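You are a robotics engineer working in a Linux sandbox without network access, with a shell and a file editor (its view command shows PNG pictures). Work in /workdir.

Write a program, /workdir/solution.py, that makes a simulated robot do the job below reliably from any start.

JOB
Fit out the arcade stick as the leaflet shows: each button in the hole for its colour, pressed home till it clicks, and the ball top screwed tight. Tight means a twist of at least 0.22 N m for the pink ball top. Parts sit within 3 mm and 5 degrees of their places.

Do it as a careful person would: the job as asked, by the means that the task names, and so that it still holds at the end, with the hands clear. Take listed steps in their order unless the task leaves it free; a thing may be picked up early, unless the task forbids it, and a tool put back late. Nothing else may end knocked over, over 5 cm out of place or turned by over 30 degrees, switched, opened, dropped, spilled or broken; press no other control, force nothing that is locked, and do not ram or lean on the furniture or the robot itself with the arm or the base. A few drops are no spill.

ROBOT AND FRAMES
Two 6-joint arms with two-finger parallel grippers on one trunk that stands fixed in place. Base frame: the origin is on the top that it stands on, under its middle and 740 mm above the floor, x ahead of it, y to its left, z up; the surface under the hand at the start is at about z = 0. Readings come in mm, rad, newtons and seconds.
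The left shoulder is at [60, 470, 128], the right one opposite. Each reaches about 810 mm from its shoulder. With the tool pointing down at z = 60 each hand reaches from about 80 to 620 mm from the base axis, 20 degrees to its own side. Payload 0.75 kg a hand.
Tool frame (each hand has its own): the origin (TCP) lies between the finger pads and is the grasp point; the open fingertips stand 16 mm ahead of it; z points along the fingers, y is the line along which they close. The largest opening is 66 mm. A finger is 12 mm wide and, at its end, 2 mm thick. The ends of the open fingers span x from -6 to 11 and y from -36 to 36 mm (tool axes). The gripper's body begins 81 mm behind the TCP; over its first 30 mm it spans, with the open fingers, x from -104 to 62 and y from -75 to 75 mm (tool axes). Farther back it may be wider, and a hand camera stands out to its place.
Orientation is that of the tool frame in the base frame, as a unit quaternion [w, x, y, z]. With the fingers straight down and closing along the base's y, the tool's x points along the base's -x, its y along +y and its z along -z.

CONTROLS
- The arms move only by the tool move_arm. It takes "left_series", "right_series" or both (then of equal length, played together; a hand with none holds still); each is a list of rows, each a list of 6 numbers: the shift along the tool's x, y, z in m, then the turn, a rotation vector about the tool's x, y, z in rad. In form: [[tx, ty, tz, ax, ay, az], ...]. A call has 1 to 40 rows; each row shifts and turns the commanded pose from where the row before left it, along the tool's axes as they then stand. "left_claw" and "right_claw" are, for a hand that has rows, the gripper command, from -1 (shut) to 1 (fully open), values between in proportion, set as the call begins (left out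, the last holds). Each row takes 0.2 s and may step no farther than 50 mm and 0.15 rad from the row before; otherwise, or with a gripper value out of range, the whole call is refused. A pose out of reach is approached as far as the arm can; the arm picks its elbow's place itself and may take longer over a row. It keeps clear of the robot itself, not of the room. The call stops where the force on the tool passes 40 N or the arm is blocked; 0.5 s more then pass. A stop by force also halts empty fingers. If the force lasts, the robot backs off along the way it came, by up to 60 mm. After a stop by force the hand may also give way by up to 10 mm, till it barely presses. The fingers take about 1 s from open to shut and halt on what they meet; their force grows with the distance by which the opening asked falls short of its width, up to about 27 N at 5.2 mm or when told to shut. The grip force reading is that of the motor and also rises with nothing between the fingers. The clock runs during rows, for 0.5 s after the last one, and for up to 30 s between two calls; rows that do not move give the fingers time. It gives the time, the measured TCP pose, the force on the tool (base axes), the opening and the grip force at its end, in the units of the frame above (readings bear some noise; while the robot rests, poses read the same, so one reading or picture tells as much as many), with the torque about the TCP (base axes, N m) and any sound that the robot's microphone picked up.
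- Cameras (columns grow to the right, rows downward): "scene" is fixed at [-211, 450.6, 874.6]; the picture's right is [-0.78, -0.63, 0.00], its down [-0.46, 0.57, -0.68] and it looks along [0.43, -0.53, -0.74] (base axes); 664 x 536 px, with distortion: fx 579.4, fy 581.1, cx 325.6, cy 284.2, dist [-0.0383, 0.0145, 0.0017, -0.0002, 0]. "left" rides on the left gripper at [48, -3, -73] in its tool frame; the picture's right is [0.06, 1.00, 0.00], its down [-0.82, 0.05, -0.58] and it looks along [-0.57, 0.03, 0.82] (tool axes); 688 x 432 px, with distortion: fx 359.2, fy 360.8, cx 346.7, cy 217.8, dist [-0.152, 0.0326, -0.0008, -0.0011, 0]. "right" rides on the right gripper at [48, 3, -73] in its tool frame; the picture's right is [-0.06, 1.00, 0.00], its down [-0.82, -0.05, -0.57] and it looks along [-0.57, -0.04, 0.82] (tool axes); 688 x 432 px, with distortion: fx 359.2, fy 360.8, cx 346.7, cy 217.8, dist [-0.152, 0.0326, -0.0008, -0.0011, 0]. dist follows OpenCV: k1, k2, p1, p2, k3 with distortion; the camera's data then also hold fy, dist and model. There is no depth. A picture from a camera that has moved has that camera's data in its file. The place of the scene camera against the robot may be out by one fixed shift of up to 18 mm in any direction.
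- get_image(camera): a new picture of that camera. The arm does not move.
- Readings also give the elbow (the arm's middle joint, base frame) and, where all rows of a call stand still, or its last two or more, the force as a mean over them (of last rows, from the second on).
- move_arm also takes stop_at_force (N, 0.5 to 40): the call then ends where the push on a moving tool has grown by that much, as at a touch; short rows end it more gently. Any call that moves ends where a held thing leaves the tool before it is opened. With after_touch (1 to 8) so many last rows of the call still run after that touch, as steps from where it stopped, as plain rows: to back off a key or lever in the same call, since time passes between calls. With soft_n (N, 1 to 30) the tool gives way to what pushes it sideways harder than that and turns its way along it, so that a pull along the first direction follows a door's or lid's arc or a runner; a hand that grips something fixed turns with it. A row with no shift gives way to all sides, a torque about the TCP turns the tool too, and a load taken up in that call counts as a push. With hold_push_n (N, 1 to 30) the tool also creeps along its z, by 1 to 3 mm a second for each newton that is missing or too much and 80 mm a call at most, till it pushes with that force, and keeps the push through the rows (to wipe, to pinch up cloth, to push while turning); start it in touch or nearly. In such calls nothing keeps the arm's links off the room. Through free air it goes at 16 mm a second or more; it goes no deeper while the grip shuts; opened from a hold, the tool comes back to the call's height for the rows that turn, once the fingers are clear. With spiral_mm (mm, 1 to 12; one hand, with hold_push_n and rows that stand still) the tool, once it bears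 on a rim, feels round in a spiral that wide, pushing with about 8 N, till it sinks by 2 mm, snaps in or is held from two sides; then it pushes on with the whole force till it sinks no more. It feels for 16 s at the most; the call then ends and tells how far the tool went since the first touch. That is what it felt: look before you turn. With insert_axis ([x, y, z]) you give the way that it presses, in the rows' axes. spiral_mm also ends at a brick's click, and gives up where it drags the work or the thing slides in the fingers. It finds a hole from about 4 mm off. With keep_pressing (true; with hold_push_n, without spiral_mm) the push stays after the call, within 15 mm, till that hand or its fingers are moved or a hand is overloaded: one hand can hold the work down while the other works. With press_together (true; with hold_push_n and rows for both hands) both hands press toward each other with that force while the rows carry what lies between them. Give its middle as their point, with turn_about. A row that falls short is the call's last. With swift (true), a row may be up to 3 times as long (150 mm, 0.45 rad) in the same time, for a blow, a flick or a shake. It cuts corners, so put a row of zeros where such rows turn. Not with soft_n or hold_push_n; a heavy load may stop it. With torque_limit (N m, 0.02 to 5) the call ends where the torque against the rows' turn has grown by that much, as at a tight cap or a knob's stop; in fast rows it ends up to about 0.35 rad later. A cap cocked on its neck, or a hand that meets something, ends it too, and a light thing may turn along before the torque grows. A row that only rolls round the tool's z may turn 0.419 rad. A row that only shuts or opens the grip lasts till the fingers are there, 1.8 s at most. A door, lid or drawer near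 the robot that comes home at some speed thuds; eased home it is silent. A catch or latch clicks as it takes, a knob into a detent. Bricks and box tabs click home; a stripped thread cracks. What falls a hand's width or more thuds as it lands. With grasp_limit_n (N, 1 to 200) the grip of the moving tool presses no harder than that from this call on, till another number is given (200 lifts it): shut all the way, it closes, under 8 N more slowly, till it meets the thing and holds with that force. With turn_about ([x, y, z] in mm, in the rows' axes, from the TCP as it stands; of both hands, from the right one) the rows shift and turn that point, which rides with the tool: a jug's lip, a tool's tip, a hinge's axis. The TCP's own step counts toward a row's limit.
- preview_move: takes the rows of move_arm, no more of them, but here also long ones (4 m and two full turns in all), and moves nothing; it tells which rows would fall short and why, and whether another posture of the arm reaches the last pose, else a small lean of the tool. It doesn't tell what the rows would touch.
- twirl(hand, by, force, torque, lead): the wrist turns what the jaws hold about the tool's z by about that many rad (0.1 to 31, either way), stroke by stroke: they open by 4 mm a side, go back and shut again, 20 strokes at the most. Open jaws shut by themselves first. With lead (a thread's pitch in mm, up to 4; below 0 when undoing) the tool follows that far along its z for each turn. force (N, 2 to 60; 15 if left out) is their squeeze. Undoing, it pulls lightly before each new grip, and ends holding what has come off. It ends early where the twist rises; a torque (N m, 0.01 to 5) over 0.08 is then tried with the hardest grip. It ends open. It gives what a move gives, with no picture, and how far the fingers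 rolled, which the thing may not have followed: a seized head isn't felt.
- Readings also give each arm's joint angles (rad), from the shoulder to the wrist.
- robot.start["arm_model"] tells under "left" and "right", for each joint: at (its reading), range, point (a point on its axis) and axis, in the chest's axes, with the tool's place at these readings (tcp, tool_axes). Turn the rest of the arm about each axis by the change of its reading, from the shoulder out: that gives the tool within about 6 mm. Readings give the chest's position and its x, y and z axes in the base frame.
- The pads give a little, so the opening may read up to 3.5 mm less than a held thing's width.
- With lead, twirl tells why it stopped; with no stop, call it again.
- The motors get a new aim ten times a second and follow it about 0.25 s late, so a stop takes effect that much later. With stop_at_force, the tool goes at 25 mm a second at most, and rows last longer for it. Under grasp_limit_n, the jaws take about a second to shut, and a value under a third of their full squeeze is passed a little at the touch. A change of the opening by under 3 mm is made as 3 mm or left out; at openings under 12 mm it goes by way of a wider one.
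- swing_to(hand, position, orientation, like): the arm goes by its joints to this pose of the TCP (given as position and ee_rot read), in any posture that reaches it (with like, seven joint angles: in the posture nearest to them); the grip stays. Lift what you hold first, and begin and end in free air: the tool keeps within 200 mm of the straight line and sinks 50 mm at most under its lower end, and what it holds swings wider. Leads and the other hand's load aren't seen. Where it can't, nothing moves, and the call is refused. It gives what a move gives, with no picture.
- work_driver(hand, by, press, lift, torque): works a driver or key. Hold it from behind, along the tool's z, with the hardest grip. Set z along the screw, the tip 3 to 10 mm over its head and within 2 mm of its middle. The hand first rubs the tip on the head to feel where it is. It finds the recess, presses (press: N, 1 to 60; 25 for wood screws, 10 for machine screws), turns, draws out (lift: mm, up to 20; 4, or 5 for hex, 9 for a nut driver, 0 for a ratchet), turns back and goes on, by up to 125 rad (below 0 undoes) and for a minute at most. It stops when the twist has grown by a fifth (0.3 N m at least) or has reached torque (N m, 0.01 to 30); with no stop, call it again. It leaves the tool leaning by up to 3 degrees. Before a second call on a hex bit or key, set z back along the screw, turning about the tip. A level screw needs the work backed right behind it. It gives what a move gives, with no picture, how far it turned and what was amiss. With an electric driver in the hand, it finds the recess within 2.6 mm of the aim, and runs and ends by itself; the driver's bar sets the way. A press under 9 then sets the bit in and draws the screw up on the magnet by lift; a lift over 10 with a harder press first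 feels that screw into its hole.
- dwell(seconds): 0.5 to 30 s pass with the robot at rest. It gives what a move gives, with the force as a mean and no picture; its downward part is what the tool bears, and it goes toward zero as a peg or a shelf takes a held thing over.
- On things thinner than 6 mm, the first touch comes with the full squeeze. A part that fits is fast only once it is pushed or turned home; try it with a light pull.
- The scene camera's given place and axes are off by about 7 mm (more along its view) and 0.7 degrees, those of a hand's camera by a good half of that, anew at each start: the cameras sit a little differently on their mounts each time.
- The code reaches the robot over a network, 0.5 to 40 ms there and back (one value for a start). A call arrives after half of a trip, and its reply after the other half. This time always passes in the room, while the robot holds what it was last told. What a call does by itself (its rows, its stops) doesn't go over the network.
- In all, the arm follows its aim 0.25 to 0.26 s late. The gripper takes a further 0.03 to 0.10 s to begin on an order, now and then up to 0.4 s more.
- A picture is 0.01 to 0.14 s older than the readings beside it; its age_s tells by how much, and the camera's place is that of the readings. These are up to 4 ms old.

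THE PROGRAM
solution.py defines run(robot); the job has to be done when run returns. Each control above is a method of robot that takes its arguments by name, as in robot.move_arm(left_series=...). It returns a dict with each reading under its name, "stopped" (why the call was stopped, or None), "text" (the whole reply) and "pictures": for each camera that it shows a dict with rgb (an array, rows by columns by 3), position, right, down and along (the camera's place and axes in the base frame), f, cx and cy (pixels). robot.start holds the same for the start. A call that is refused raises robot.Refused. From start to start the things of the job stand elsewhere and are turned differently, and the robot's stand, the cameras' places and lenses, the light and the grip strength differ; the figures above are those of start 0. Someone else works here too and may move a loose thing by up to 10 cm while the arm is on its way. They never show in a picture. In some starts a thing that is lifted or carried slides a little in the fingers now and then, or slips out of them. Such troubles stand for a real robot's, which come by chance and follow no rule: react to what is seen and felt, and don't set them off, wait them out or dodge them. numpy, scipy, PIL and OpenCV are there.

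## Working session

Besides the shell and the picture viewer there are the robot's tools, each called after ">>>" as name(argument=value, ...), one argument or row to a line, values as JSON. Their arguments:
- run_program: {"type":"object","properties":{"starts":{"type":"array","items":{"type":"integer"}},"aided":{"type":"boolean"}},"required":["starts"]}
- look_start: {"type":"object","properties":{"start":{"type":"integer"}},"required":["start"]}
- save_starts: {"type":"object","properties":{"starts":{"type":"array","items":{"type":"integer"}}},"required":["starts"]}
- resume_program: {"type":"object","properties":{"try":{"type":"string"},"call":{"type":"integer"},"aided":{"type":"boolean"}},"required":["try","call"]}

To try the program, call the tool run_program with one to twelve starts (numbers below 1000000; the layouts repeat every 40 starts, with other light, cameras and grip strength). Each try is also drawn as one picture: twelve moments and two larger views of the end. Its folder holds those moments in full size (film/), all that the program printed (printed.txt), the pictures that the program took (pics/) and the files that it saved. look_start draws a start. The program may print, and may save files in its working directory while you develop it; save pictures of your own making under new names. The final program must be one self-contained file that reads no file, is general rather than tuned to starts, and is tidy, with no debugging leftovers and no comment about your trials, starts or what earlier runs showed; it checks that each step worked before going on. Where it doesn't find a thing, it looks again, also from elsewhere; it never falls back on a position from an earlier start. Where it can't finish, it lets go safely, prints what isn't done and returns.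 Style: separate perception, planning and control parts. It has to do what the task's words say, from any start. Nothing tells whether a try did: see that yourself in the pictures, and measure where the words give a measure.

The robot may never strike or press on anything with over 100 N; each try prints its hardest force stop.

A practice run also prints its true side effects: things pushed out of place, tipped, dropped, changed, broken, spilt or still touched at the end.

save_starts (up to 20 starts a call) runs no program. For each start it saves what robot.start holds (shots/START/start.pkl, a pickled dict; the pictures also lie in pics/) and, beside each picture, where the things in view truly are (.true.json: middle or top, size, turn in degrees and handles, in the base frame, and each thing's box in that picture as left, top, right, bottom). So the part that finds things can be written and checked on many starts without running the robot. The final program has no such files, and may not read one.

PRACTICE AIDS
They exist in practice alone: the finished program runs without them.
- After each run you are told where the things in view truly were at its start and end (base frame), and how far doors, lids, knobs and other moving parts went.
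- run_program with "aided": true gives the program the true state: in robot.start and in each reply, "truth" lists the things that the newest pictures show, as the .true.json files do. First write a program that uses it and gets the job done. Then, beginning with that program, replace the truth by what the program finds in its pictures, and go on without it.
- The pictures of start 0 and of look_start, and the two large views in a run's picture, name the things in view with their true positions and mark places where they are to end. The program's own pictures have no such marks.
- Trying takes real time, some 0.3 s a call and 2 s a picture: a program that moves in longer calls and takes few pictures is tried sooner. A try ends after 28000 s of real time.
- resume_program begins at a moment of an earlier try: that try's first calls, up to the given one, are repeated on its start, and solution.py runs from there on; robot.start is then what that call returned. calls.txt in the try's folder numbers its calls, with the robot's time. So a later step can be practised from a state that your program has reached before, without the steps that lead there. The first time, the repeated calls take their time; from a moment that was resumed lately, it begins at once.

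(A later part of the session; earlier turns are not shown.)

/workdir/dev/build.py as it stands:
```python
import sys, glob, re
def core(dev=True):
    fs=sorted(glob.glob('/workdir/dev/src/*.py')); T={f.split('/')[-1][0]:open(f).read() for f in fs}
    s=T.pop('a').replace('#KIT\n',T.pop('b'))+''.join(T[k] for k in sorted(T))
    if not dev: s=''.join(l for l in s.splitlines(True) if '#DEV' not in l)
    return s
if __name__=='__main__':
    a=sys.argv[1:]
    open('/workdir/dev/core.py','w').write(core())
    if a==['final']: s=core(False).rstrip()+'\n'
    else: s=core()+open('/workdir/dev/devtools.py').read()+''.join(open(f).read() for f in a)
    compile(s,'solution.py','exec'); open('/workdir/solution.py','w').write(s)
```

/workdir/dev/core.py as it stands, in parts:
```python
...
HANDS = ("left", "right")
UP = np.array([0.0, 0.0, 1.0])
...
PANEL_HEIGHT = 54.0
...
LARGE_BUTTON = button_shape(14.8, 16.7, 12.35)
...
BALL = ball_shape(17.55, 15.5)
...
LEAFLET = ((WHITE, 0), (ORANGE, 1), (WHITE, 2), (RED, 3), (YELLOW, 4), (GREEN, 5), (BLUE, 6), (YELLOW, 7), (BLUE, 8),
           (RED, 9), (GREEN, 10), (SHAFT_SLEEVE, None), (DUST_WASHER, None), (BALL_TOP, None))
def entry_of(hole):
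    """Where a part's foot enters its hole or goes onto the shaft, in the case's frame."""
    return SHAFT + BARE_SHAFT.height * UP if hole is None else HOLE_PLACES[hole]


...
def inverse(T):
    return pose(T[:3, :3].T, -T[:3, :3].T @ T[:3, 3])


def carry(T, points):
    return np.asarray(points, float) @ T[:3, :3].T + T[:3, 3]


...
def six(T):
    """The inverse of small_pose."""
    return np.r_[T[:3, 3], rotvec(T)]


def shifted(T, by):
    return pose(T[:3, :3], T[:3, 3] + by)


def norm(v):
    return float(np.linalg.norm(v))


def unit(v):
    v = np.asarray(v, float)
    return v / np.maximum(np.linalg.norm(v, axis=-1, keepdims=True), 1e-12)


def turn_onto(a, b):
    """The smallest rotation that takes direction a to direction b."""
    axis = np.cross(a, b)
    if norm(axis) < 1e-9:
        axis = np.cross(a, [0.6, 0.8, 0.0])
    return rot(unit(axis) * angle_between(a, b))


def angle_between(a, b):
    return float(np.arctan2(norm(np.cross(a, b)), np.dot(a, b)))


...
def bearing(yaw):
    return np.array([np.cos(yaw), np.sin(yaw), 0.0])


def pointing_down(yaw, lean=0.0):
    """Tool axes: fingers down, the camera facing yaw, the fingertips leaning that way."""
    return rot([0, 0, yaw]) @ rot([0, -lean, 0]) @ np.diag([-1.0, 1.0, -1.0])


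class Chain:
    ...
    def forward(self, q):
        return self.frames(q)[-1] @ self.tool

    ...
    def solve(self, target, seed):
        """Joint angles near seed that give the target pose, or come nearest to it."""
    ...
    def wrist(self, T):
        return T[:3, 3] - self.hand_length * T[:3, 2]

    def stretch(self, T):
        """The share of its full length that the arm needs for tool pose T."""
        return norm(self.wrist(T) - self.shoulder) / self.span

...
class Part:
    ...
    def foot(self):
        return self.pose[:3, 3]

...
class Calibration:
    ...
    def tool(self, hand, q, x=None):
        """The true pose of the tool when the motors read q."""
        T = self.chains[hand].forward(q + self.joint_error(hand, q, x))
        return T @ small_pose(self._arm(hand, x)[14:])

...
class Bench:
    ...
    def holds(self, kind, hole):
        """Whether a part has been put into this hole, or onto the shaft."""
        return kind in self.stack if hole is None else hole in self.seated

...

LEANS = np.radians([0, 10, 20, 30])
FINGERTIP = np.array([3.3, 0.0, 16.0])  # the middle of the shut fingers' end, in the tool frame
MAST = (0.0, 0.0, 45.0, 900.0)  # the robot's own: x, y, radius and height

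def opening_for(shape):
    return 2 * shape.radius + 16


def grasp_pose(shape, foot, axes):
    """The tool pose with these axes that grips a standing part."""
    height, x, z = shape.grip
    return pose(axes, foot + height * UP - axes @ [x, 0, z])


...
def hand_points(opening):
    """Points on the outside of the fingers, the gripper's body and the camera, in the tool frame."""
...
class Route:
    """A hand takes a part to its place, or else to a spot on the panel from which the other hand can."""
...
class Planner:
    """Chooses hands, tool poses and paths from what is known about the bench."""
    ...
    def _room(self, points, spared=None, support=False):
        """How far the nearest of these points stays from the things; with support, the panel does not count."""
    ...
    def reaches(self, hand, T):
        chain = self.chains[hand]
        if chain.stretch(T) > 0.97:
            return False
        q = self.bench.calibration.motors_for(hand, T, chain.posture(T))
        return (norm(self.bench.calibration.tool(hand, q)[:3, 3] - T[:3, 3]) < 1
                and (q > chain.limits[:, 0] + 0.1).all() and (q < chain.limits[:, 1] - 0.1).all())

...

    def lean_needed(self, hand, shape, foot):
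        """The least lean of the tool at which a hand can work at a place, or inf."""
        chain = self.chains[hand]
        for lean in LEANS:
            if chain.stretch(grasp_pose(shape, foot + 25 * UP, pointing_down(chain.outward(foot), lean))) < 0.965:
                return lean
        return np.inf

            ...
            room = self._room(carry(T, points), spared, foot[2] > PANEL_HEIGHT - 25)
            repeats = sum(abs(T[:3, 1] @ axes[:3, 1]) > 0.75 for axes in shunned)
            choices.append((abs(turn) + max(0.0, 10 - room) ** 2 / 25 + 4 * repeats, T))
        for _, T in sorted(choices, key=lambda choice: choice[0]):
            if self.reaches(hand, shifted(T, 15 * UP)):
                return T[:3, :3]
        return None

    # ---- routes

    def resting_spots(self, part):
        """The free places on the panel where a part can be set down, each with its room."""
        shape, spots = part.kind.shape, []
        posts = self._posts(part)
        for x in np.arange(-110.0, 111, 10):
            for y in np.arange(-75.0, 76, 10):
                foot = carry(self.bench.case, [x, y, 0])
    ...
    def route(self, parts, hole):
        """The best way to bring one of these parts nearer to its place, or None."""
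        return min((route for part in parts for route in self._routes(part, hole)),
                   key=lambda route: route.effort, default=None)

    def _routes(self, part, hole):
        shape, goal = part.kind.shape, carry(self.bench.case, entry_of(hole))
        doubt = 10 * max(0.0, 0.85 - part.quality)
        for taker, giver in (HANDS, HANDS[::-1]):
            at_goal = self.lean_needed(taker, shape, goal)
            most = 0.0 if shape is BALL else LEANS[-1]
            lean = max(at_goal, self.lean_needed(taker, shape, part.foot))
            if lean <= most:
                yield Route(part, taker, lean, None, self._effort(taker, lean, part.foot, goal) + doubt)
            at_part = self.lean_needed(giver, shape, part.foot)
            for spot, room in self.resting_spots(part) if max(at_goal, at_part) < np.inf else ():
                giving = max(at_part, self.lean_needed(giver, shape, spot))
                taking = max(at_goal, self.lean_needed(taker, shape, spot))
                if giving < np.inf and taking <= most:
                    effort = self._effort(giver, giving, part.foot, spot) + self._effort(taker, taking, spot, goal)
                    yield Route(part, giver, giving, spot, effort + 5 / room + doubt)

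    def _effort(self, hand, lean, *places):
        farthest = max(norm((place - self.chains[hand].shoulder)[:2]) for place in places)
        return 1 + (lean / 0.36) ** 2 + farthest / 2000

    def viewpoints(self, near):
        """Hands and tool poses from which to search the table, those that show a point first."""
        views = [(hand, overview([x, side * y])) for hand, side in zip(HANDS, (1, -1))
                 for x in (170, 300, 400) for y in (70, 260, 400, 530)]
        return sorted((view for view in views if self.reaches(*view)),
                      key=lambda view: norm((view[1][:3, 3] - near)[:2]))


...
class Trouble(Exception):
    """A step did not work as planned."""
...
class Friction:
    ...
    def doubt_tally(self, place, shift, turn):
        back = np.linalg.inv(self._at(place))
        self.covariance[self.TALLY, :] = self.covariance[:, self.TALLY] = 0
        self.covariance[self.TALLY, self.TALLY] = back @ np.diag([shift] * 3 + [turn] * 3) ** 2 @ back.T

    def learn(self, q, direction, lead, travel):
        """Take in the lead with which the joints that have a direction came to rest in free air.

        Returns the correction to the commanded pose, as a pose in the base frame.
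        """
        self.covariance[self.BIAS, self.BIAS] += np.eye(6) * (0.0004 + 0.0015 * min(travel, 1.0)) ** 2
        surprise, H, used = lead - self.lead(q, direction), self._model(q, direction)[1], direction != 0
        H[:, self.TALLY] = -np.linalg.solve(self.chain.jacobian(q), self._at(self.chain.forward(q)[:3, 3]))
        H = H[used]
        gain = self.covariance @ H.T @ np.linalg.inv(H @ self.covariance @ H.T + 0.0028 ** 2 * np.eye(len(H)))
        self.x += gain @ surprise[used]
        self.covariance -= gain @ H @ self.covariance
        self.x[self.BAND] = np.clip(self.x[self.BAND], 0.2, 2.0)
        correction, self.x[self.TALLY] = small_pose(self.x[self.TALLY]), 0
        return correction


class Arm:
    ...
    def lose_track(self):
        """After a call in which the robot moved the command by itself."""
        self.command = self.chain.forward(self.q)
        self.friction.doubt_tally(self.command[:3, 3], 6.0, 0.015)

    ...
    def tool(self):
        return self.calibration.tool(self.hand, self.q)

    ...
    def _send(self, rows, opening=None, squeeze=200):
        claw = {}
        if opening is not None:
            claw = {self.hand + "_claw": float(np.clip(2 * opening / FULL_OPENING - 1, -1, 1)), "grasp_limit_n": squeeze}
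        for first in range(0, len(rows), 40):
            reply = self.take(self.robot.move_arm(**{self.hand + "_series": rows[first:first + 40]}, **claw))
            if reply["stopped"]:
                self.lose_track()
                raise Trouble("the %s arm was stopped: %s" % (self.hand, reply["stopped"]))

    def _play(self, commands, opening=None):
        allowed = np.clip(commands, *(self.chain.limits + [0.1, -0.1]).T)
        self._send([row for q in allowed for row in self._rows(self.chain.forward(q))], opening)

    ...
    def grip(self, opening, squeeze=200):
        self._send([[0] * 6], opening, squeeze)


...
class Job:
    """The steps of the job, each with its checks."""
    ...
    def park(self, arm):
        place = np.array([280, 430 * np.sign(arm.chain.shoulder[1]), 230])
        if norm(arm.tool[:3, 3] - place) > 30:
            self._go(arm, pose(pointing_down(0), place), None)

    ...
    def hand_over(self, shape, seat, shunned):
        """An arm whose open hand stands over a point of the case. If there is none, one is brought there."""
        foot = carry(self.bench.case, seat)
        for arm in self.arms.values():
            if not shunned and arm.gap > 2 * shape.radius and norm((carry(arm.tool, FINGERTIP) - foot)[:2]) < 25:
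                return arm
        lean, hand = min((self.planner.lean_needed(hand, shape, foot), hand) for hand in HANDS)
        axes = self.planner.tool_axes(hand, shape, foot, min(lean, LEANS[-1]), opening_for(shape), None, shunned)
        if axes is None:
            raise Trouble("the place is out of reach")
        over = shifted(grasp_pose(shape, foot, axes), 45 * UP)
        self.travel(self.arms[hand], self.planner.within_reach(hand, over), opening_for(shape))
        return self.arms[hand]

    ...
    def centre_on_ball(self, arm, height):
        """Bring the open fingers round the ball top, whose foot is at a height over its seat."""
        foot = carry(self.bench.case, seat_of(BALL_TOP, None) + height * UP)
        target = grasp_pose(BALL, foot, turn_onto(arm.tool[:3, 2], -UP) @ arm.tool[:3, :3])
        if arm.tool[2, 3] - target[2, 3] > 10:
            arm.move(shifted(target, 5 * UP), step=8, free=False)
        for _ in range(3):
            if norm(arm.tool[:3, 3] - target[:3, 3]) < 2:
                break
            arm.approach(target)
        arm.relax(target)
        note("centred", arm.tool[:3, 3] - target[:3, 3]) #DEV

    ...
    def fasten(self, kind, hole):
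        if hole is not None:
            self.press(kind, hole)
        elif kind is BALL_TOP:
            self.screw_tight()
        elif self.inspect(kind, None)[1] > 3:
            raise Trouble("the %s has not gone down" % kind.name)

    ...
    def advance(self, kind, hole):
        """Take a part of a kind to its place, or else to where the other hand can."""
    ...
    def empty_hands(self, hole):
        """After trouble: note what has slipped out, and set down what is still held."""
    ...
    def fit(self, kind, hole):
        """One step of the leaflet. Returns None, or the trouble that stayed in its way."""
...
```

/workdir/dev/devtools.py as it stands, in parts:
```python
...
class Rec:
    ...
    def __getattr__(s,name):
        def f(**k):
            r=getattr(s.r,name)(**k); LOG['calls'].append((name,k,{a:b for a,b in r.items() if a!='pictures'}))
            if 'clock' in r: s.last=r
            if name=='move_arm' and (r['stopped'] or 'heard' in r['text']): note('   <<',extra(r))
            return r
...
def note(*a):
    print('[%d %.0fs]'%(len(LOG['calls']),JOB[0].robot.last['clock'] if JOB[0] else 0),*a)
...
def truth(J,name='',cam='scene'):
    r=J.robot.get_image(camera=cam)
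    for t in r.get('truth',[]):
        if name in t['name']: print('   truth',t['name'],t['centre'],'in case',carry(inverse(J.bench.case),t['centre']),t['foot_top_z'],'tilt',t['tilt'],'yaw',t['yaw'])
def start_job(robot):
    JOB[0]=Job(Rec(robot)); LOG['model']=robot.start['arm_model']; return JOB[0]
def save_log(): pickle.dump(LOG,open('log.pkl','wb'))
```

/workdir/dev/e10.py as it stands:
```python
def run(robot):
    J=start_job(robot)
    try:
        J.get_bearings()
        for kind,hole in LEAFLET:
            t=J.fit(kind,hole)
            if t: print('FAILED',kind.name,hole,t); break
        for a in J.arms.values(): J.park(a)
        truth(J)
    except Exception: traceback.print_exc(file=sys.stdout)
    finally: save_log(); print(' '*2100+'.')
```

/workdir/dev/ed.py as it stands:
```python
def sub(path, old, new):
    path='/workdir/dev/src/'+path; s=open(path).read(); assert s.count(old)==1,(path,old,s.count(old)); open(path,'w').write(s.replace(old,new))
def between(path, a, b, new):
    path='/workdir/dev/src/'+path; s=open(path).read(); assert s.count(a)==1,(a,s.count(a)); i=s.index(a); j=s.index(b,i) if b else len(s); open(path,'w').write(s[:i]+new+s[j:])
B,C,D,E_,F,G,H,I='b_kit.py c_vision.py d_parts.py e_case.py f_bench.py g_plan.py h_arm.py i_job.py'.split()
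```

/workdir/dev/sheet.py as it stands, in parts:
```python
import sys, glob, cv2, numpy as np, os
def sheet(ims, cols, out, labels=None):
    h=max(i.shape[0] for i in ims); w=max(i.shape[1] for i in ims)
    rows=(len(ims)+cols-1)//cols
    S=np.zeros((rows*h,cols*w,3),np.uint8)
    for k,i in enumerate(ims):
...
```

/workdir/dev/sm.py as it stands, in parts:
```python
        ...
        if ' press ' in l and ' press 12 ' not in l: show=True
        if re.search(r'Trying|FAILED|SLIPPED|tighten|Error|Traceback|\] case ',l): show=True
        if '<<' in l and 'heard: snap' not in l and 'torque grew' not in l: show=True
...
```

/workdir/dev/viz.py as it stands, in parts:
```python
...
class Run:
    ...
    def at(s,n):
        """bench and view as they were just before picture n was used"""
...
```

```bash
cd /workdir && grep -l "left the tool" runs/02[012]*/printed.txt; grep -B3 -A6 "left the tool" runs/02[012]*/printed.txt | cut -c1-200; cat > dev/e11.py <<'E'
def run(robot):
    J=start_job(robot)
    for hand,az in (('right',0.1),):
        arm=J.arms[hand]; sh=arm.chain.shoulder
        def prev(T):
            rows=[]; cur=arm.command
            for G in (shifted(T,80*UP),T):
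                s=six(inverse(cur)@G); rows.append((s/[1000,1000,1000,1,1,1]).round(4).tolist()); cur=G
            return 'every row' in robot.preview_move(**{hand+'_series':rows})['text']
        for z,lean in ((0,0),(0,10),(0,20),(0,30),(40,0),(40,20),(90,0),(90,20),(90,30)):
            out=[]
            for turn in (0,15,30,60,-15,-30,-60):
                lo,hi=40,296
                for _ in range(7):
                    r=(lo+hi)/2
                    T=grasp_pose(LARGE_BUTTON,np.array([sh[0],sh[1],z])+r*bearing(az),pointing_down(az+np.radians(turn),np.radians(lean)))
                    if prev(T): hi=r; away=(carry(T,[0,0,-60])-sh)[:2]; w=norm(away)-np.abs(unit(away)@T[:2,:2])@[33,75]
                    else: lo=r
                out.append('%d:%d(%d)'%(turn,hi,w))
            print(z,lean,*out)
    print(' '*1300+'.')
E
python3 dev/build.py dev/e11.py
```

```text
runs/021_start11/printed.txt
runs/021_start11/printed.txt-[319 566s] line up [-0.31 -0.43  1.78] tilt 0.2 in hand [-0.1  -0.09 21.14] [ 0.11 -0.22] q 0.91 (179, 182)
runs/021_start11/printed.txt-[321 571s] sunk [-0.08  1.04 -2.41] tilt 0.5 in hand [-1.91  0.19 20.16] [ 0.11 -0.22] q 0.65 (153, 158) [-0.2  1.1 -2.4]
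runs/021_start11/printed.txt-[323 575s] sunk [-1.25  5.18 -2.78] tilt 0.9 in hand [-2.25 -0.17 19.83] [ 0.11 -0.22] q 0.68 (149, 152) [ 1.8 -2.7  3.1]
runs/021_start11/printed.txt:[325 579s]    << stopped in row 4 (left hand): the held thing left the tool; the commanded pose is now the measured one
runs/021_start11/printed.txt:Trying again: the left arm was stopped: stopped in row 4 (left hand): the held thing left the tool; the commanded pose is now the measured one
runs/021_start11/printed.txt-[325 579s] SLIPPED at [191.36 -60.4  129.27]
runs/021_start11/printed.txt-   truth pink ball top [195.0, -74.0, 101.0] in case [-77.9 -22.   47. ] [85.0, 118.0] tilt 0 yaw 170.0
runs/021_start11/printed.txt-[329 587s] survey right [170. -70. 210.] []
runs/021_start11/printed.txt-[331 590s] survey right [300. -70. 210.] []
runs/021_start11/printed.txt-[334 598s] survey left [170.  70. 210.] [small white button [ 211.2 -105.    55.2] q0.73]
runs/021_start11/printed.txt-[336 600s] survey left [300.  70. 210.] []
```

>>> run_program(
  starts=[19],
  aided=true,
)

```text
start 19: the program ran to its end; ended at 6 s after 441 calls; force stops 0; side effects: none; picture: runs/025_start19/film.png
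truly, at the start (base frame, mm): arcade stick case middle [289.0, -154.0, 44.0], turned -86.0 degrees; shaft sleeve middle [334.0, 83.0, 17.0], turned -87.0 degrees; dust washer middle [330.0, 158.0, 17.0], turned -87.0 degrees; red arcade button middle [317.0, -438.0, 18.0], turned 48.0 degrees; green arcade button middle [375.0, -455.0, 18.0], turned -90.0 degrees; blue arcade button middle [225.0, -530.0, 18.0], turned -90.0 degrees; yellow arcade button middle [300.0, -530.0, 18.0], turned -90.0 degrees; blue arcade button middle [375.0, -380.0, 18.0], turned -90.0 degrees; red arcade button middle [225.0, -455.0, 18.0], turned -90.0 degrees; green arcade button middle [300.0, -380.0, 18.0], turned -90.0 degrees; small white button middle [230.0, 152.0, 18.0], turned -87.0 degrees; small orange button middle [234.0, 77.0, 18.0], turned -87.0 degrees; small white button middle [226.0, 227.0, 18.0], turned -87.0 degrees; pink ball top middle [326.0, 233.0, 20.0], turned -87.0 degrees; teal lever tray middle [290.0, 155.0, 11.0], turned -87.0 degrees; white button tray middle [315.0, -460.0, 6.0], turned -90.0 degrees
truly, at the end (base frame, mm): arcade stick case middle [289.0, -154.0, 44.0], turned -86.0 degrees; shaft sleeve middle [334.0, 83.0, 17.0], turned -87.0 degrees; dust washer middle [330.0, 158.0, 17.0], turned -87.0 degrees; red arcade button middle [317.0, -438.0, 18.0], turned 48.0 degrees; green arcade button middle [375.0, -455.0, 18.0], turned -90.0 degrees; blue arcade button middle [225.0, -530.0, 18.0], turned -90.0 degrees; yellow arcade button middle [300.0, -530.0, 18.0], turned -90.0 degrees; blue arcade button middle [375.0, -380.0, 18.0], turned -90.0 degrees; red arcade button middle [225.0, -455.0, 18.0], turned -90.0 degrees; green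 arcade button middle [300.0, -380.0, 18.0], turned -90.0 degrees; small white button middle [230.0, 152.0, 18.0], turned -87.0 degrees; small orange button middle [234.0, 77.0, 18.0], turned -87.0 degrees; small white button middle [226.0, 227.0, 18.0], turned -87.0 degrees; pink ball top middle [326.0, 233.0, 20.0], turned -87.0 degrees; teal lever tray middle [290.0, 155.0, 11.0], turned -87.0 degrees; white button tray middle [315.0, -460.0, 6.0], turned -90.0 degrees
0 0 0:134(103) 15:144(95) 30:160(96) 60:172(92) -15:144(95) -30:158(94) -60:166(86)
0 10 0:144(102) 15:156(95) 30:170(95) 60:176(90) -15:154(93) -30:168(93) -60:174(88)
0 20 0:182(129) 15:182(110) 30:178(92) 60:178(87) -15:184(112) -30:176(90) -60:182(91)
0 30 0:208(147) 15:204(122) 30:196(101) 60:186(91) -15:208(126) -30:194(99) -60:188(93)
40 0 0:120(89) 15:130(81) 30:142(79) 60:154(74) -15:130(81) -30:140(77) -60:150(70)
40 20 0:128(75) 15:140(67) 30:150(64) 60:160(69) -15:140(67) -30:150(64) -60:154(63)
90 0 0:64(33) 15:74(26) 30:84(21) 60:94(14) -15:72(24) -30:82(19) -60:92(12)
90 20 0:62(9) 15:90(15) 30:102(14) 60:96(6) -15:92(17) -30:104(16) -60:108(18)
90 30 0:86(25) 15:118(34) 30:122(25) 60:108(16) -15:120(36) -30:124(27) -60:120(27)
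                                                                                                                                                                                                                                                                                                                                                                                                                                                                                                                                                                                                                                                                                                                                                                                                                                                                                                                                                                                                                                                                                                                                                                                                                                                                                                                                                    .
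```

```bash
cd /workdir/dev && cp -r src src_022 && python3 - <<'E'
from ed import *
sub(G,'''LEANS = np.radians([0, 10, 20, 30])
''','''LEANS = np.radians([0, 10, 20, 30])
NEAREST = (138.0, 150.0, 187.0, 212.0)  # at each lean, how near to its own shoulder a hand can work
''')
between(G,'    def lean_needed(','    # ---- routes','''    def distance(self, hand, place):
        return norm((place - self.chains[hand].shoulder)[:2])

    def _cramp(self, hand, place, lean, turn=0.0):
        """By how much a place lies too near to the arm's own base."""
        return max(0.0, np.interp(lean, LEANS, NEAREST) + 45 * abs(np.sin(turn)) - self.distance(hand, place))

    def lean_needed(self, hand, shape, foot):
        """The least lean of the tool at which a hand can work at a place, or inf."""
        chain = self.chains[hand]
        for lean in LEANS:
            if chain.stretch(grasp_pose(shape, foot + 25 * UP, pointing_down(chain.outward(foot), lean))) < 0.965:
                return lean
        return np.inf

    def tool_axes(self, hand, shape, foot, lean, opening, spared=None, shunned=()):
        """The tool's axes for gripping or placing a part, with room for the hand and few turns of the wrist."""
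        outward, points = self.chains[hand].outward(foot), hand_points(opening)
        choices = []
        for turn in np.radians(np.arange(-165, 166, 15)):
            T = grasp_pose(shape, foot, pointing_down(outward + turn, lean))
            room = self._room(carry(T, points), spared, foot[2] > PANEL_HEIGHT - 25)
            repeats = sum(abs(T[:3, 1] @ axes[:3, 1]) > 0.75 for axes in shunned)
            cost = abs(turn) + max(0.0, 10 - room) ** 2 / 25 + 4 * repeats + self._cramp(hand, foot, lean, turn)
            choices.append((cost, T))
        for _, T in sorted(choices, key=lambda choice: choice[0]):
            if self.reaches(hand, shifted(T, 15 * UP)):
                return T[:3, :3]
        return None

    def turning_pose(self, hand, foot, axes):
        """The pose, with about these axes, that grips the ball top as upright as the arm's reach allows."""
        chain = self.chains[hand]
        for lean in np.radians(np.arange(16)):
            T = grasp_pose(BALL, foot, turn_onto(axes[:, 2], pointing_down(chain.outward(foot), lean)[:, 2]) @ axes)
            if chain.stretch(T) < BALL_STRETCH:
                break
        return T

''')
sub(G,'FINGERTIP = ','BALL_STRETCH = 0.985  # the share of its length that an arm may use to turn the ball top\nFINGERTIP = ')
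between(G,'    def _routes(','    def viewpoints','''    def _routes(self, part, hole):
        shape, goal = part.kind.shape, carry(self.bench.case, entry_of(hole))
        doubt, spots = 10 * max(0.0, 0.85 - part.quality), self.resting_spots(part)
        at_goal = {hand: self.lean_needed(hand, shape, goal) for hand in HANDS}
        takers = [hand for hand in HANDS if shape is not BALL or at_goal[hand] == 0] or [self.nearest_hand(goal)]
        for hand in HANDS:
            at_part = self.lean_needed(hand, shape, part.foot)
            lean = max(at_part, at_goal[hand])
            if hand in takers and lean < np.inf:
                yield Route(part, hand, lean, None, self._effort(hand, lean, part.foot, goal) + doubt)
            for spot, room in spots if at_part < np.inf else ():
                lean = max(at_part, self.lean_needed(hand, shape, spot))
                onward = min(self._effort(taker, max(at_goal[taker], self.lean_needed(taker, shape, spot)), spot, goal)
                             for taker in takers)
                effort = self._effort(hand, lean, part.foot, spot) + onward + 5 / room + doubt
                if effort < np.inf:
                    yield Route(part, hand, lean, spot, effort)

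    def _effort(self, hand, lean, *places):
        farthest = max(self.distance(hand, place) for place in places)
        return 1 + (lean / 0.36) ** 2 + farthest / 2000 + self._cramp(hand, places[0], lean)

    def nearest_hand(self, place):
        return min(HANDS, key=lambda hand: self.distance(hand, place))

''')
sub(I,'''        lean, hand = min((self.planner.lean_needed(hand, shape, foot), hand) for hand in HANDS)
        axes = self.planner.tool_axes(hand, shape, foot, min(lean, LEANS[-1]), opening_for(shape), None, shunned)
''','''        hand = self.planner.nearest_hand(foot)
        lean = min(self.planner.lean_needed(hand, shape, foot), LEANS[-1])
        axes = self.planner.tool_axes(hand, shape, foot, lean, opening_for(shape), None, shunned)
''')
sub(I,'''        target = grasp_pose(BALL, foot, turn_onto(arm.tool[:3, 2], -UP) @ arm.tool[:3, :3])
''','''        target = self.planner.turning_pose(arm.hand, foot, arm.tool[:3, :3])
''')
sub(I,'''        note("centred", arm.tool[:3, 3] - target[:3, 3]) #DEV''','''        note("centred", arm.tool[:3, 3] - target[:3, 3], "lean %.1f" % np.degrees(angle_between(target[:3, 2], -UP))) #DEV''')
sub(H,'''                raise Trouble("the %s arm was stopped: %s" % (self.hand, reply["stopped"]))
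''','''                raise Trouble("the %s arm was stopped: %s" % (self.hand, reply["stopped"]))
            if "out of reach" in reply["text"]:
                self.lose_track()
                raise Trouble("the %s arm cannot get there" % self.hand)
''')
sub(H,'''        H = H[used]
        gain = self.covariance @ H.T @ np.linalg.inv(H @ self.covariance @ H.T + 0.0028 ** 2 * np.eye(len(H)))
        self.x += gain @ surprise[used]
''','''        H, surprise, noise = H[used], surprise[used], 0.0028 ** 2 * np.eye(used.sum())
        if surprise @ np.linalg.solve(H @ self.covariance @ H.T + noise, surprise) > 40:
            note("SURPRISE", surprise, surprise @ np.linalg.solve(H @ self.covariance @ H.T + noise, surprise)) #DEV
            self.doubt_tally(self.chain.forward(q)[:3, 3], 8.0, 0.02)
        gain = self.covariance @ H.T @ np.linalg.inv(H @ self.covariance @ H.T + noise)
        self.x += gain @ surprise
''')
E
sed -i 's/Trying|FAILED|SLIPPED/Trying|FAILED|SURPRISE|SLIPPED/' sm.py
sed -i "s/if name=='move_arm' and (r\['stopped'\] or 'heard' in r\['text'\])/if name=='move_arm' and (r['stopped'] or 'heard' in r['text'] or 'out of reach' in r['text'])/" devtools.py
cd .. && python3 dev/build.py dev/e10.py && python3 - <<'E'
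import sys,time; sys.path.insert(0,'dev')
from viz import *
R=Run('022_start19'); b,v=R.at(206); P=Planner(b)
for p in b.loose: print(p)
for kind,hole in LEAFLET[7:]:
    t=time.time(); r=P.route([p for p in b.loose if p.kind is kind],hole); print(kind.name,r.part,r.hand,np.degrees(r.lean),r.spot,round(r.effort,2),round(time.time()-t,2))
    ax=P.tool_axes(r.hand,kind.shape,r.part.foot,r.lean,opening_for(kind.shape),r.part); print('   turn',np.degrees(np.arctan2(-ax[1,0],-ax[0,0])-b.calibration.chains[r.hand].outward(r.part.foot)))
E
```

```text
ball top [321.7 238.2   2.9] q0.00
shaft sleeve [338.7  79.    2.7] q0.00
dust washer [330.7 156.8  17. ] q0.00
green button [ 375.5 -456.5    2.7] q0.00
yellow button [ 212.4 -408.5    3.5] q0.00
blue button [ 375.7 -381.4    2.6] q0.00
red button [ 224.8 -457.2    3.1] q0.00
yellow button yellow button [ 212.4 -408.5    3.5] q0.00 right 0.0 None 9.69 0.08
   turn 30.000000000000004
blue button blue button [ 375.7 -381.4    2.6] q0.00 right 0.0 None 9.68 0.08
   turn 0.0
red button red button [ 224.8 -457.2    3.1] q0.00 right 0.0 None 9.66 0.08
   turn -29.999999999999996
green button green button [ 375.5 -456.5    2.7] q0.00 right 0.0 None 9.66 0.08
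   turn 0.0
shaft sleeve shaft sleeve [338.7  79.    2.7] q0.00 left 20.0 None 10.73 0.22
   turn 0.0
dust washer dust washer [330.7 156.8  17. ] q0.00 left 10.0 None 10.03 0.09
   turn 0.0
ball top ball top [321.7 238.2   2.9] q0.00 left 0.0 [216.77 -60.11  54.  ] 11.29 0.07
   turn 0.0
```

```bash
cd /workdir && python3 - <<'E'
import sys,glob,json; sys.path.insert(0,'dev')
import cv2,numpy as np
from sheet import sheet
ims=[]
for k in range(0,40,5):
    f=glob.glob('shots/%d/pics/*scene.png'%k)[0]; ims.append(cv2.resize(cv2.imread(f),None,fx=0.55,fy=0.55,interpolation=cv2.INTER_AREA))
sheet(ims,4,'dev/a.png',[str(k) for k in range(0,40,5)])
print(glob.glob('shots/0/pics/*'))
E
```

```text
['shots/0/pics/000_scene.png', 'shots/0/pics/000_left.json', 'shots/0/pics/000_left.png', 'shots/0/pics/000_scene.json', 'shots/0/pics/000_scene.true.json', 'shots/0/pics/000_right.true.json', 'shots/0/pics/000_right.png', 'shots/0/pics/000_left.true.json', 'shots/0/pics/000_right.json']
```

View /workdir/dev/a.png

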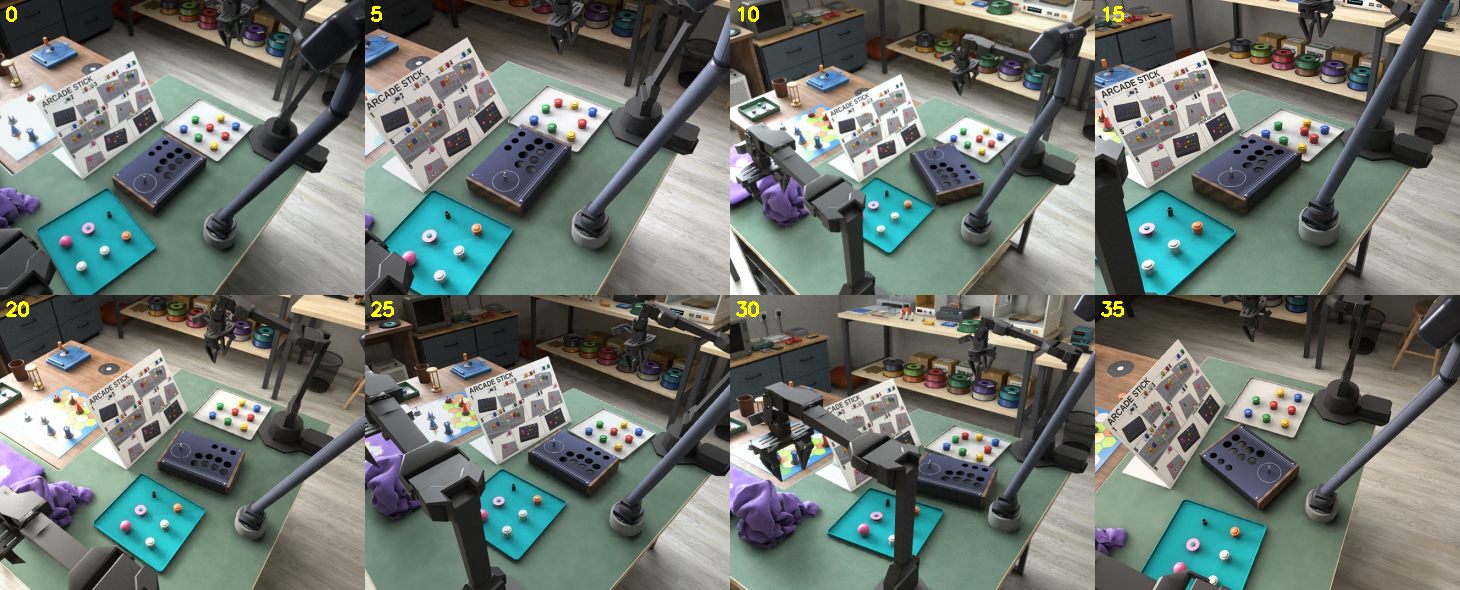

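```bash
cd /workdir && python3 - <<'E'
import sys,glob,json; sys.path.insert(0,'dev')
import cv2,numpy as np
from sheet import sheet
def load(k): return cv2.resize(cv2.imread('shots/%d/pics/000_scene.png'%k),None,fx=3,fy=3,interpolation=cv2.INTER_CUBIC)
ref=load(5)
# corners of the leaflet face in start 5 (in 0.55-scaled px, relative to its tile)
src=np.float32([[-3,88],[103,37],[146,129],[60,191]])/0.55*3
W,Hh=600,440
H0=cv2.getPerspectiveTransform(src,np.float32([[0,0],[W,0],[W,Hh],[0,Hh]]))
flat=cv2.warpPerspective(ref,H0,(W,Hh))
sift=cv2.SIFT_create(contrastThreshold=0.02)
mask=np.zeros(ref.shape[:2],np.uint8); cv2.fillConvexPoly(mask,src.astype(np.int32),1)
refs=[(sift.detectAndCompute(ref,mask),H0),(sift.detectAndCompute(flat,None),np.eye(3))]
outs=[];names=[]
for k in range(40):
    im=load(k); kp,d=sift.detectAndCompute(im,None); best=(0,None)
    for (kr,dr),Hr in refs:
        m=[a for a,b in cv2.BFMatcher().knnMatch(dr,d,k=2) if a.distance<0.85*b.distance]
        if len(m)<6: continue
        p=cv2.perspectiveTransform(np.float32([[kr[a.queryIdx].pt for a in m]]),Hr)[0]; q=np.float32([kp[a.trainIdx].pt for a in m])
        Hm,inl=cv2.findHomography(q,p,cv2.RANSAC,4,maxIters=20000)
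        if Hm is not None and inl.sum()>best[0]: best=(inl.sum(),Hm)
    o=cv2.warpPerspective(im,best[1],(W,Hh))
    if best[0]>14 and len(refs)<9 and k%4==1:
        mk=cv2.warpPerspective(np.ones((Hh,W),np.uint8),np.linalg.inv(best[1]),im.shape[1::-1]); refs.append((sift.detectAndCompute(im,mk),best[1]))
    outs.append(o); names.append('%d:%d'%(k,best[0]))
np.save('/tmp/leaf.npy',np.array(outs))
sheet([o[290:440,400:600] for o in outs],8,'dev/a.png',names)
cv2.imwrite('dev/b.png',cv2.resize(np.median(outs,axis=0).astype(np.uint8),None,fx=1.5,fy=1.5))
E
```

```text
(no output)
```

View /workdir/dev/a.png

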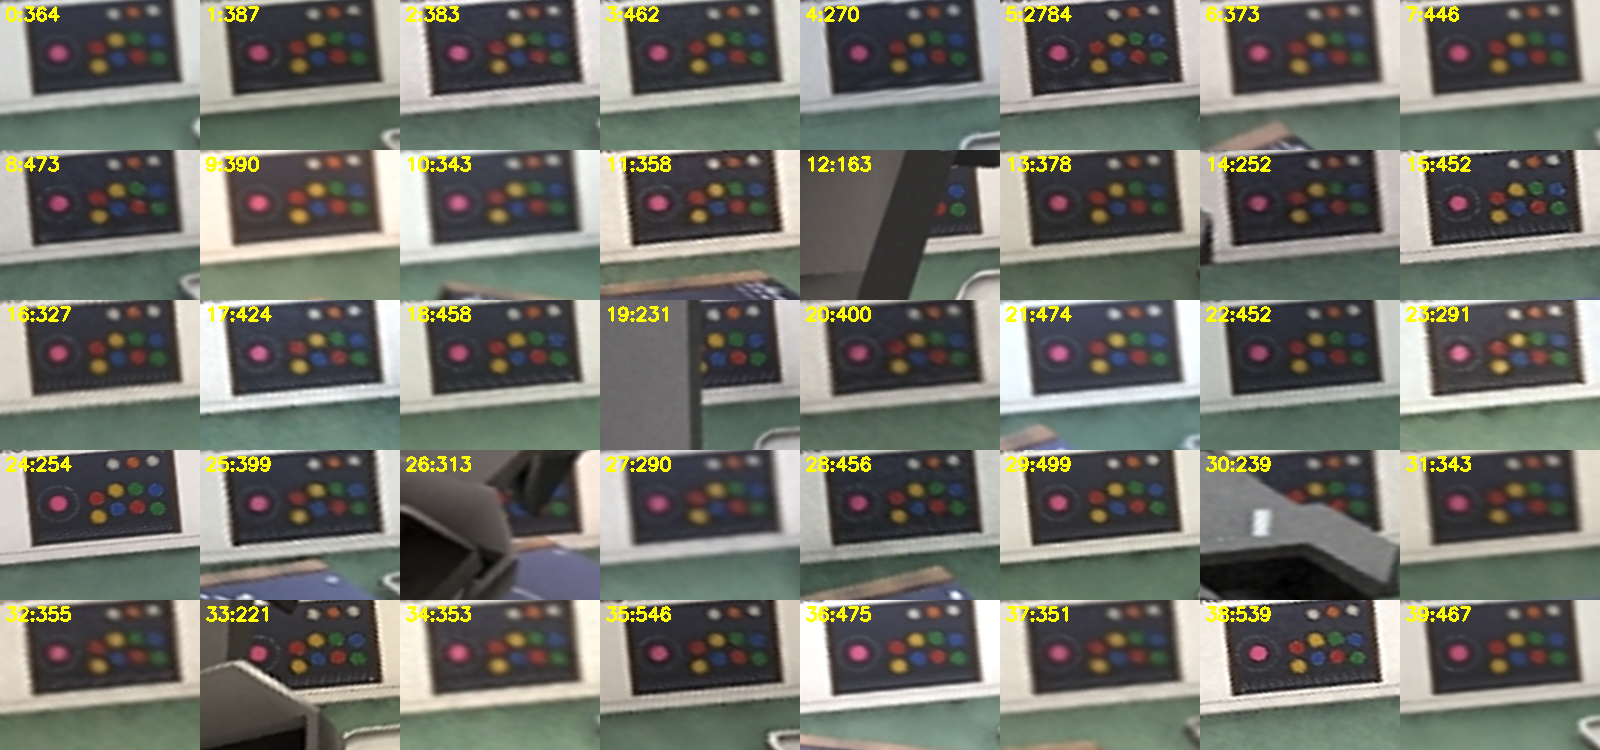

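View /workdir/dev/b.png

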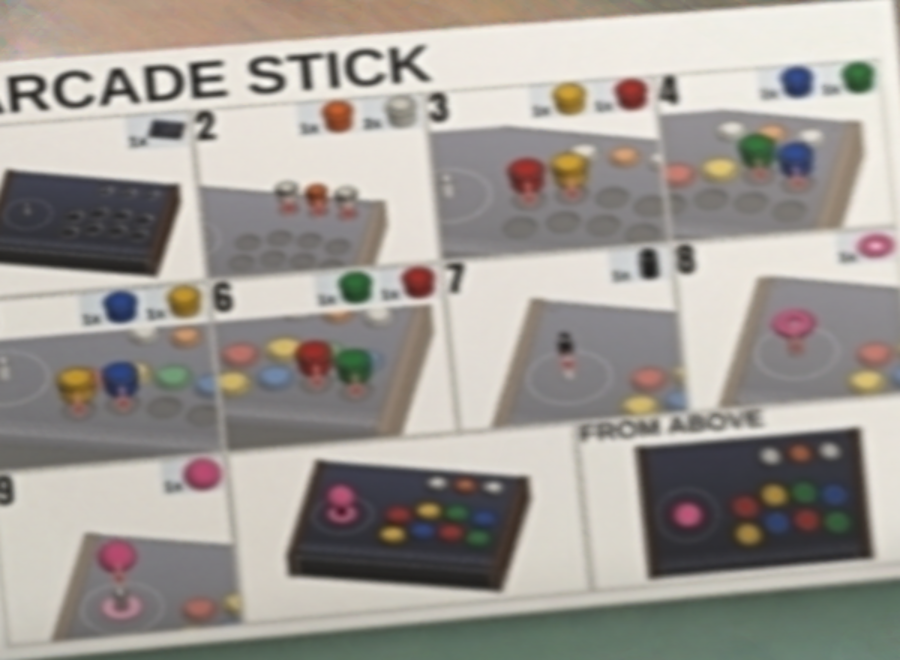

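```bash
cd /workdir/dev && python3 - <<'E'
from ed import *
between(I,'    def fit(self, kind, hole):',None,'''    def fit(self, kind, hole):
        """One step of the leaflet."""
        self.empty_hands(hole)
        for _ in range(3):
            if self.bench.holds(kind, hole):
                return self.fasten(kind, hole)
            self.advance(kind, hole)
        raise Trouble("the %s does not get to its place" % kind.name)

    def withdraw(self):
        """Set down what is still held and take the hands clear."""
        self.empty_hands(None)
        for arm in sorted(self.arms.values(), key=lambda arm: abs(arm.tool[1, 3])):
            arm.grip(max(arm.gap, 20.0))
            self.park(arm)

    def persist(self, tries, step, *arguments):
        """Do a step, and again after trouble. Returns None, or the trouble that stayed in its way."""
        trouble = None
        for _ in range(tries):
            try:
                step(*arguments)
                return None
            except Missing as missing:
                return missing
            except (Trouble, self.robot.Refused) as new_trouble:
                trouble = new_trouble
                print("Trouble:", trouble)
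        return trouble


def run(robot):
    job = Job(robot)
    job = start_job(robot) #DEV
    steps = list(LEAFLET)
    trouble = job.persist(3, job.get_bearings)
    while steps and not trouble:
        trouble = job.persist(12, job.fit, *steps[0])
        if not trouble:
            steps.pop(0)
    if trouble:
        print("Not done, as %s: %s." % (trouble, ", ".join(kind.name for kind, _ in steps)))
    if job.persist(3, job.withdraw):
        print("Not done: the hands could not be taken clear.")
    elif not trouble:
        print("Done: all buttons have clicked home and the ball top is tight.")
''')
E
cat > e10.py <<'E'
_run=run
def run(robot):
    try:
        _run(robot); truth(JOB[0])
    except Exception: traceback.print_exc(file=sys.stdout)
    finally: save_log(); print(' '*2100+'.')
E
sed -i 's/Trying|FAILED/Trouble|Not done|Done|FAILED/' sm.py
cd .. && python3 dev/build.py dev/e10.py
```

```text
(no output)
```

>>> run_program(
  starts=[18,19,21,22,23,24,25,26,27,28],
  aided=true,
)

```text
start 18: the program ran to its end; ended at 763 s after 438 calls; force stops 0; side effects: none; picture: runs/026_start18/film.png
truly, at the start (base frame, mm): arcade stick case middle [283.0, -58.0, 44.0], turned -93.0 degrees; shaft sleeve middle [350.0, 170.0, 17.0], turned -92.0 degrees; dust washer middle [352.0, 245.0, 17.0], turned -92.0 degrees; red arcade button middle [311.0, -379.0, 18.0], turned 100.0 degrees; yellow arcade button middle [225.0, -280.0, 18.0], turned -90.0 degrees; green arcade button middle [375.0, -355.0, 18.0], turned -90.0 degrees; blue arcade button middle [225.0, -430.0, 18.0], turned -90.0 degrees; yellow arcade button middle [300.0, -430.0, 18.0], turned -90.0 degrees; blue arcade button middle [375.0, -280.0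, 18.0], turned -90.0 degrees; red arcade button middle [225.0, -355.0, 18.0], turned -90.0 degrees; green arcade button middle [300.0, -280.0, 18.0], turned -90.0 degrees; small white button middle [252.0, 248.0, 18.0], turned -92.0 degrees; small orange button middle [250.0, 173.0, 18.0], turned -92.0 degrees; small white button middle [254.0, 323.0, 18.0], turned -92.0 degrees; pink ball top middle [354.0, 320.0, 20.0], turned -92.0 degrees; white button tray middle [315.0, -360.0, 6.0], turned -90.0 degrees
truly, at the end (base frame, mm): arcade stick case middle [283.0, -57.0, 44.0], turned -93.0 degrees; shaft sleeve middle [280.0, 28.0, 66.0], turned -119.0 degrees; dust washer middle [280.0, 27.0, 55.0], turned -120.0 degrees; red arcade button middle [280.0, -45.0, 48.0], turned 128.0 degrees; yellow arcade button middle [291.0, -83.0, 48.0], turned -77.0 degrees; green arcade button middle [240.0, -154.0, 48.0], turned -49.0 degrees; blue arcade button middle [251.0, -81.0, 48.0], turned -38.0 degrees; yellow arcade button middle [240.0, -43.0, 48.0], turned -35.0 degrees; blue arcade button middle [279.0, -156.0, 48.0], turned -69.0 degrees; red arcade button middle [249.0, -118.0, 48.0], turned -65.0 degrees; green arcade button middle [289.0, -120.0, 48.0], turned -68.0 degrees; small white button middle [343.0, -160.0, 48.0], turned -112.0 degrees; small orange button middle [345.0, -123.0, 48.0], turned 171.0 degrees; small white button middle [348.0, -86.0, 48.0], turned -117.0 degrees; pink ball top middle [280.0, 28.0, 95.0], turned -175.0 degrees; white button tray middle [315.0, -360.0, 6.0], turned -90.0 degrees
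.0, -123.0, 48.0] in case [61.98 56.53 -6.  ] [34.0, 62.0] tilt 0 yaw 171.0
   truth small white button [348.0, -86.0, 48.0] in case [24.91 58.45 -6.  ] [34.0, 62.0] tilt 0 yaw -117.0
   truth pink ball top [280.0, 28.0, 95.0] in case [-87.06 -12.84  41.  ] [79.0, 112.0] tilt 0 yaw -175.0
   truth white button tray [315.0, -360.0, 6.0] in case [299.76  33.46 -48.  ] [0.0, 12.0] tilt 0 yaw -90.0
                                                                                                                                                                                                                                                                                                                                                                                                                                                                                                                                                                                                                                                                                                                                                                                                                                                                                                                                                                                                                                                                                                                                                                                                                                                                                                                                                                                                                                                                                                                                                                                                                                                                                                                                                                                                                                                                                                                                                                                                                                                                                  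                                                                                                  .

start 19: the program ran to its end; ended at 717 s after 410 calls; force stops 0; side effects: none; picture: runs/026_start19/film.png
truly, at the start (base frame, mm): arcade stick case middle [289.0, -154.0, 44.0], turned -86.0 degrees; shaft sleeve middle [334.0, 83.0, 17.0], turned -87.0 degrees; dust washer middle [330.0, 158.0, 17.0], turned -87.0 degrees; red arcade button middle [317.0, -438.0, 18.0], turned 48.0 degrees; green arcade button middle [375.0, -455.0, 18.0], turned -90.0 degrees; blue arcade button middle [225.0, -530.0, 18.0], turned -90.0 degrees; yellow arcade button middle [300.0, -530.0, 18.0], turned -90.0 degrees; blue arcade button middle [375.0, -380.0, 18.0], turned -90.0 degrees; red arcade button middle [225.0, -455.0, 18.0], turned -90.0 degrees; green arcade button middle [300.0, -380.0, 18.0], turned -90.0 degrees; small white button middle [230.0, 152.0, 18.0], turned -87.0 degrees; small orange button middle [234.0, 77.0, 18.0], turned -87.0 degrees; small white button middle [226.0, 227.0, 18.0], turned -87.0 degrees; pink ball top middle [326.0, 233.0, 20.0], turned -87.0 degrees; teal lever tray middle [290.0, 155.0, 11.0], turned -87.0 degrees; white button tray middle [315.0, -460.0, 6.0], turned -90.0 degrees
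truly, at the end (base frame, mm): arcade stick case middle [288.0, -154.0, 44.0], turned -85.0 degrees; shaft sleeve middle [274.0, -70.0, 66.0], turned -93.0 degrees; dust washer middle [274.0, -70.0, 55.0], turned -92.0 degrees; red arcade button middle [283.0, -143.0, 48.0], turned 97.0 degrees; yellow arcade button middle [299.0, -178.0, 48.0], turned -67.0 degrees; green arcade button middle [258.0, -256.0, 48.0], turned -46.0 degrees; blue arcade button middle [298.0, -253.0, 48.0], turned -26.0 degrees; yellow arcade button middle [244.0, -146.0, 48.0], turned -16.0 degrees; blue arcade button middle [259.0, -182.0, 48.0], turned -51.0 degrees; red arcade button middle [262.0, -218.0, 48.0], turned -44.0 degrees; green arcade button middle [302.0, -215.0, 48.0], turned -62.0 degrees; small white button middle [356.0, -174.0, 48.0], turned -124.0 degrees; small orange button middle [359.0, -211.0, 48.0], turned -135.0 degrees; small white button middle [362.0, -248.0, 48.0], turned -135.0 degrees; pink ball top middle [274.0, -70.0, 95.0], turned -164.0 degrees; white button tray middle [315.0, -460.0, 6.0], turned -90.0 degrees
 -211.0, 48.0] in case [61.26 66.9  -6.  ] [34.0, 62.0] tilt 0 yaw -135.0
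   truth small white button [362.0, -248.0, 48.0] in case [98.39 66.74 -6.  ] [34.0, 62.0] tilt 0 yaw -135.0
   truth pink ball top [274.0, -70.0, 95.0] in case [-86.46  -5.8   41.  ] [79.0, 112.0] tilt 0 yaw -164.0
   truth white button tray [315.0, -460.0, 6.0] in case [305.62   1.88 -48.  ] [0.0, 12.0] tilt 0 yaw -90.0
                                                                                                                                                                                                                                                                                                                                                                                                                                                                                                                                                                                                                                                                                                                                                                                                                                                                                                                                                                                                                                                                                                                                                                                                                                                                                                                                                                                                                                                                                                                                                                                                                                                                                                                                                                                                                                                                                                                                                                                                                                                                                                                                                            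                        .

start 21: the program ran to its end; ended at 766 s after 437 calls; force stops 0; side effects: none; picture: runs/026_start21/film.png
truly, at the start (base frame, mm): arcade stick case middle [293.0, -67.0, 44.0], turned -166.0 degrees; shaft sleeve middle [333.0, 166.0, 17.0], turned -88.0 degrees; dust washer middle [330.0, 241.0, 17.0], turned -88.0 degrees; red arcade button middle [300.0, -355.0, 18.0], turned -90.0 degrees; yellow arcade button middle [225.0, -280.0, 18.0], turned -90.0 degrees; green arcade button middle [375.0, -355.0, 18.0], turned -90.0 degrees; blue arcade button middle [225.0, -430.0, 18.0], turned -90.0 degrees; yellow arcade button middle [300.0, -430.0, 18.0], turned -90.0 degrees; blue arcade button middle [375.0, -280.0, 18.0], turned -90.0 degrees; red arcade button middle [225.0, -355.0, 18.0], turned -90.0 degrees; green arcade button middle [300.0, -280.0, 18.0], turned -90.0 degrees; small white button middle [231.0, 237.0, 18.0], turned -88.0 degrees; small orange button middle [233.0, 162.0, 18.0], turned -88.0 degrees; small white button middle [228.0, 312.0, 18.0], turned -88.0 degrees; pink ball top middle [328.0, 316.0, 20.0], turned -88.0 degrees; purple t-shirt middle [592.0, 438.0, 44.0], its own corners (two of the hem, then the upper outer ends) [[498.0, 430.0, 3.0], [602.0, 456.0, 2.0], [511.0, 309.0, 12.0], [523.0, 497.0, 1.0]], the middle of its top edge [702.0, 406.0, 5.0], 12% lying open
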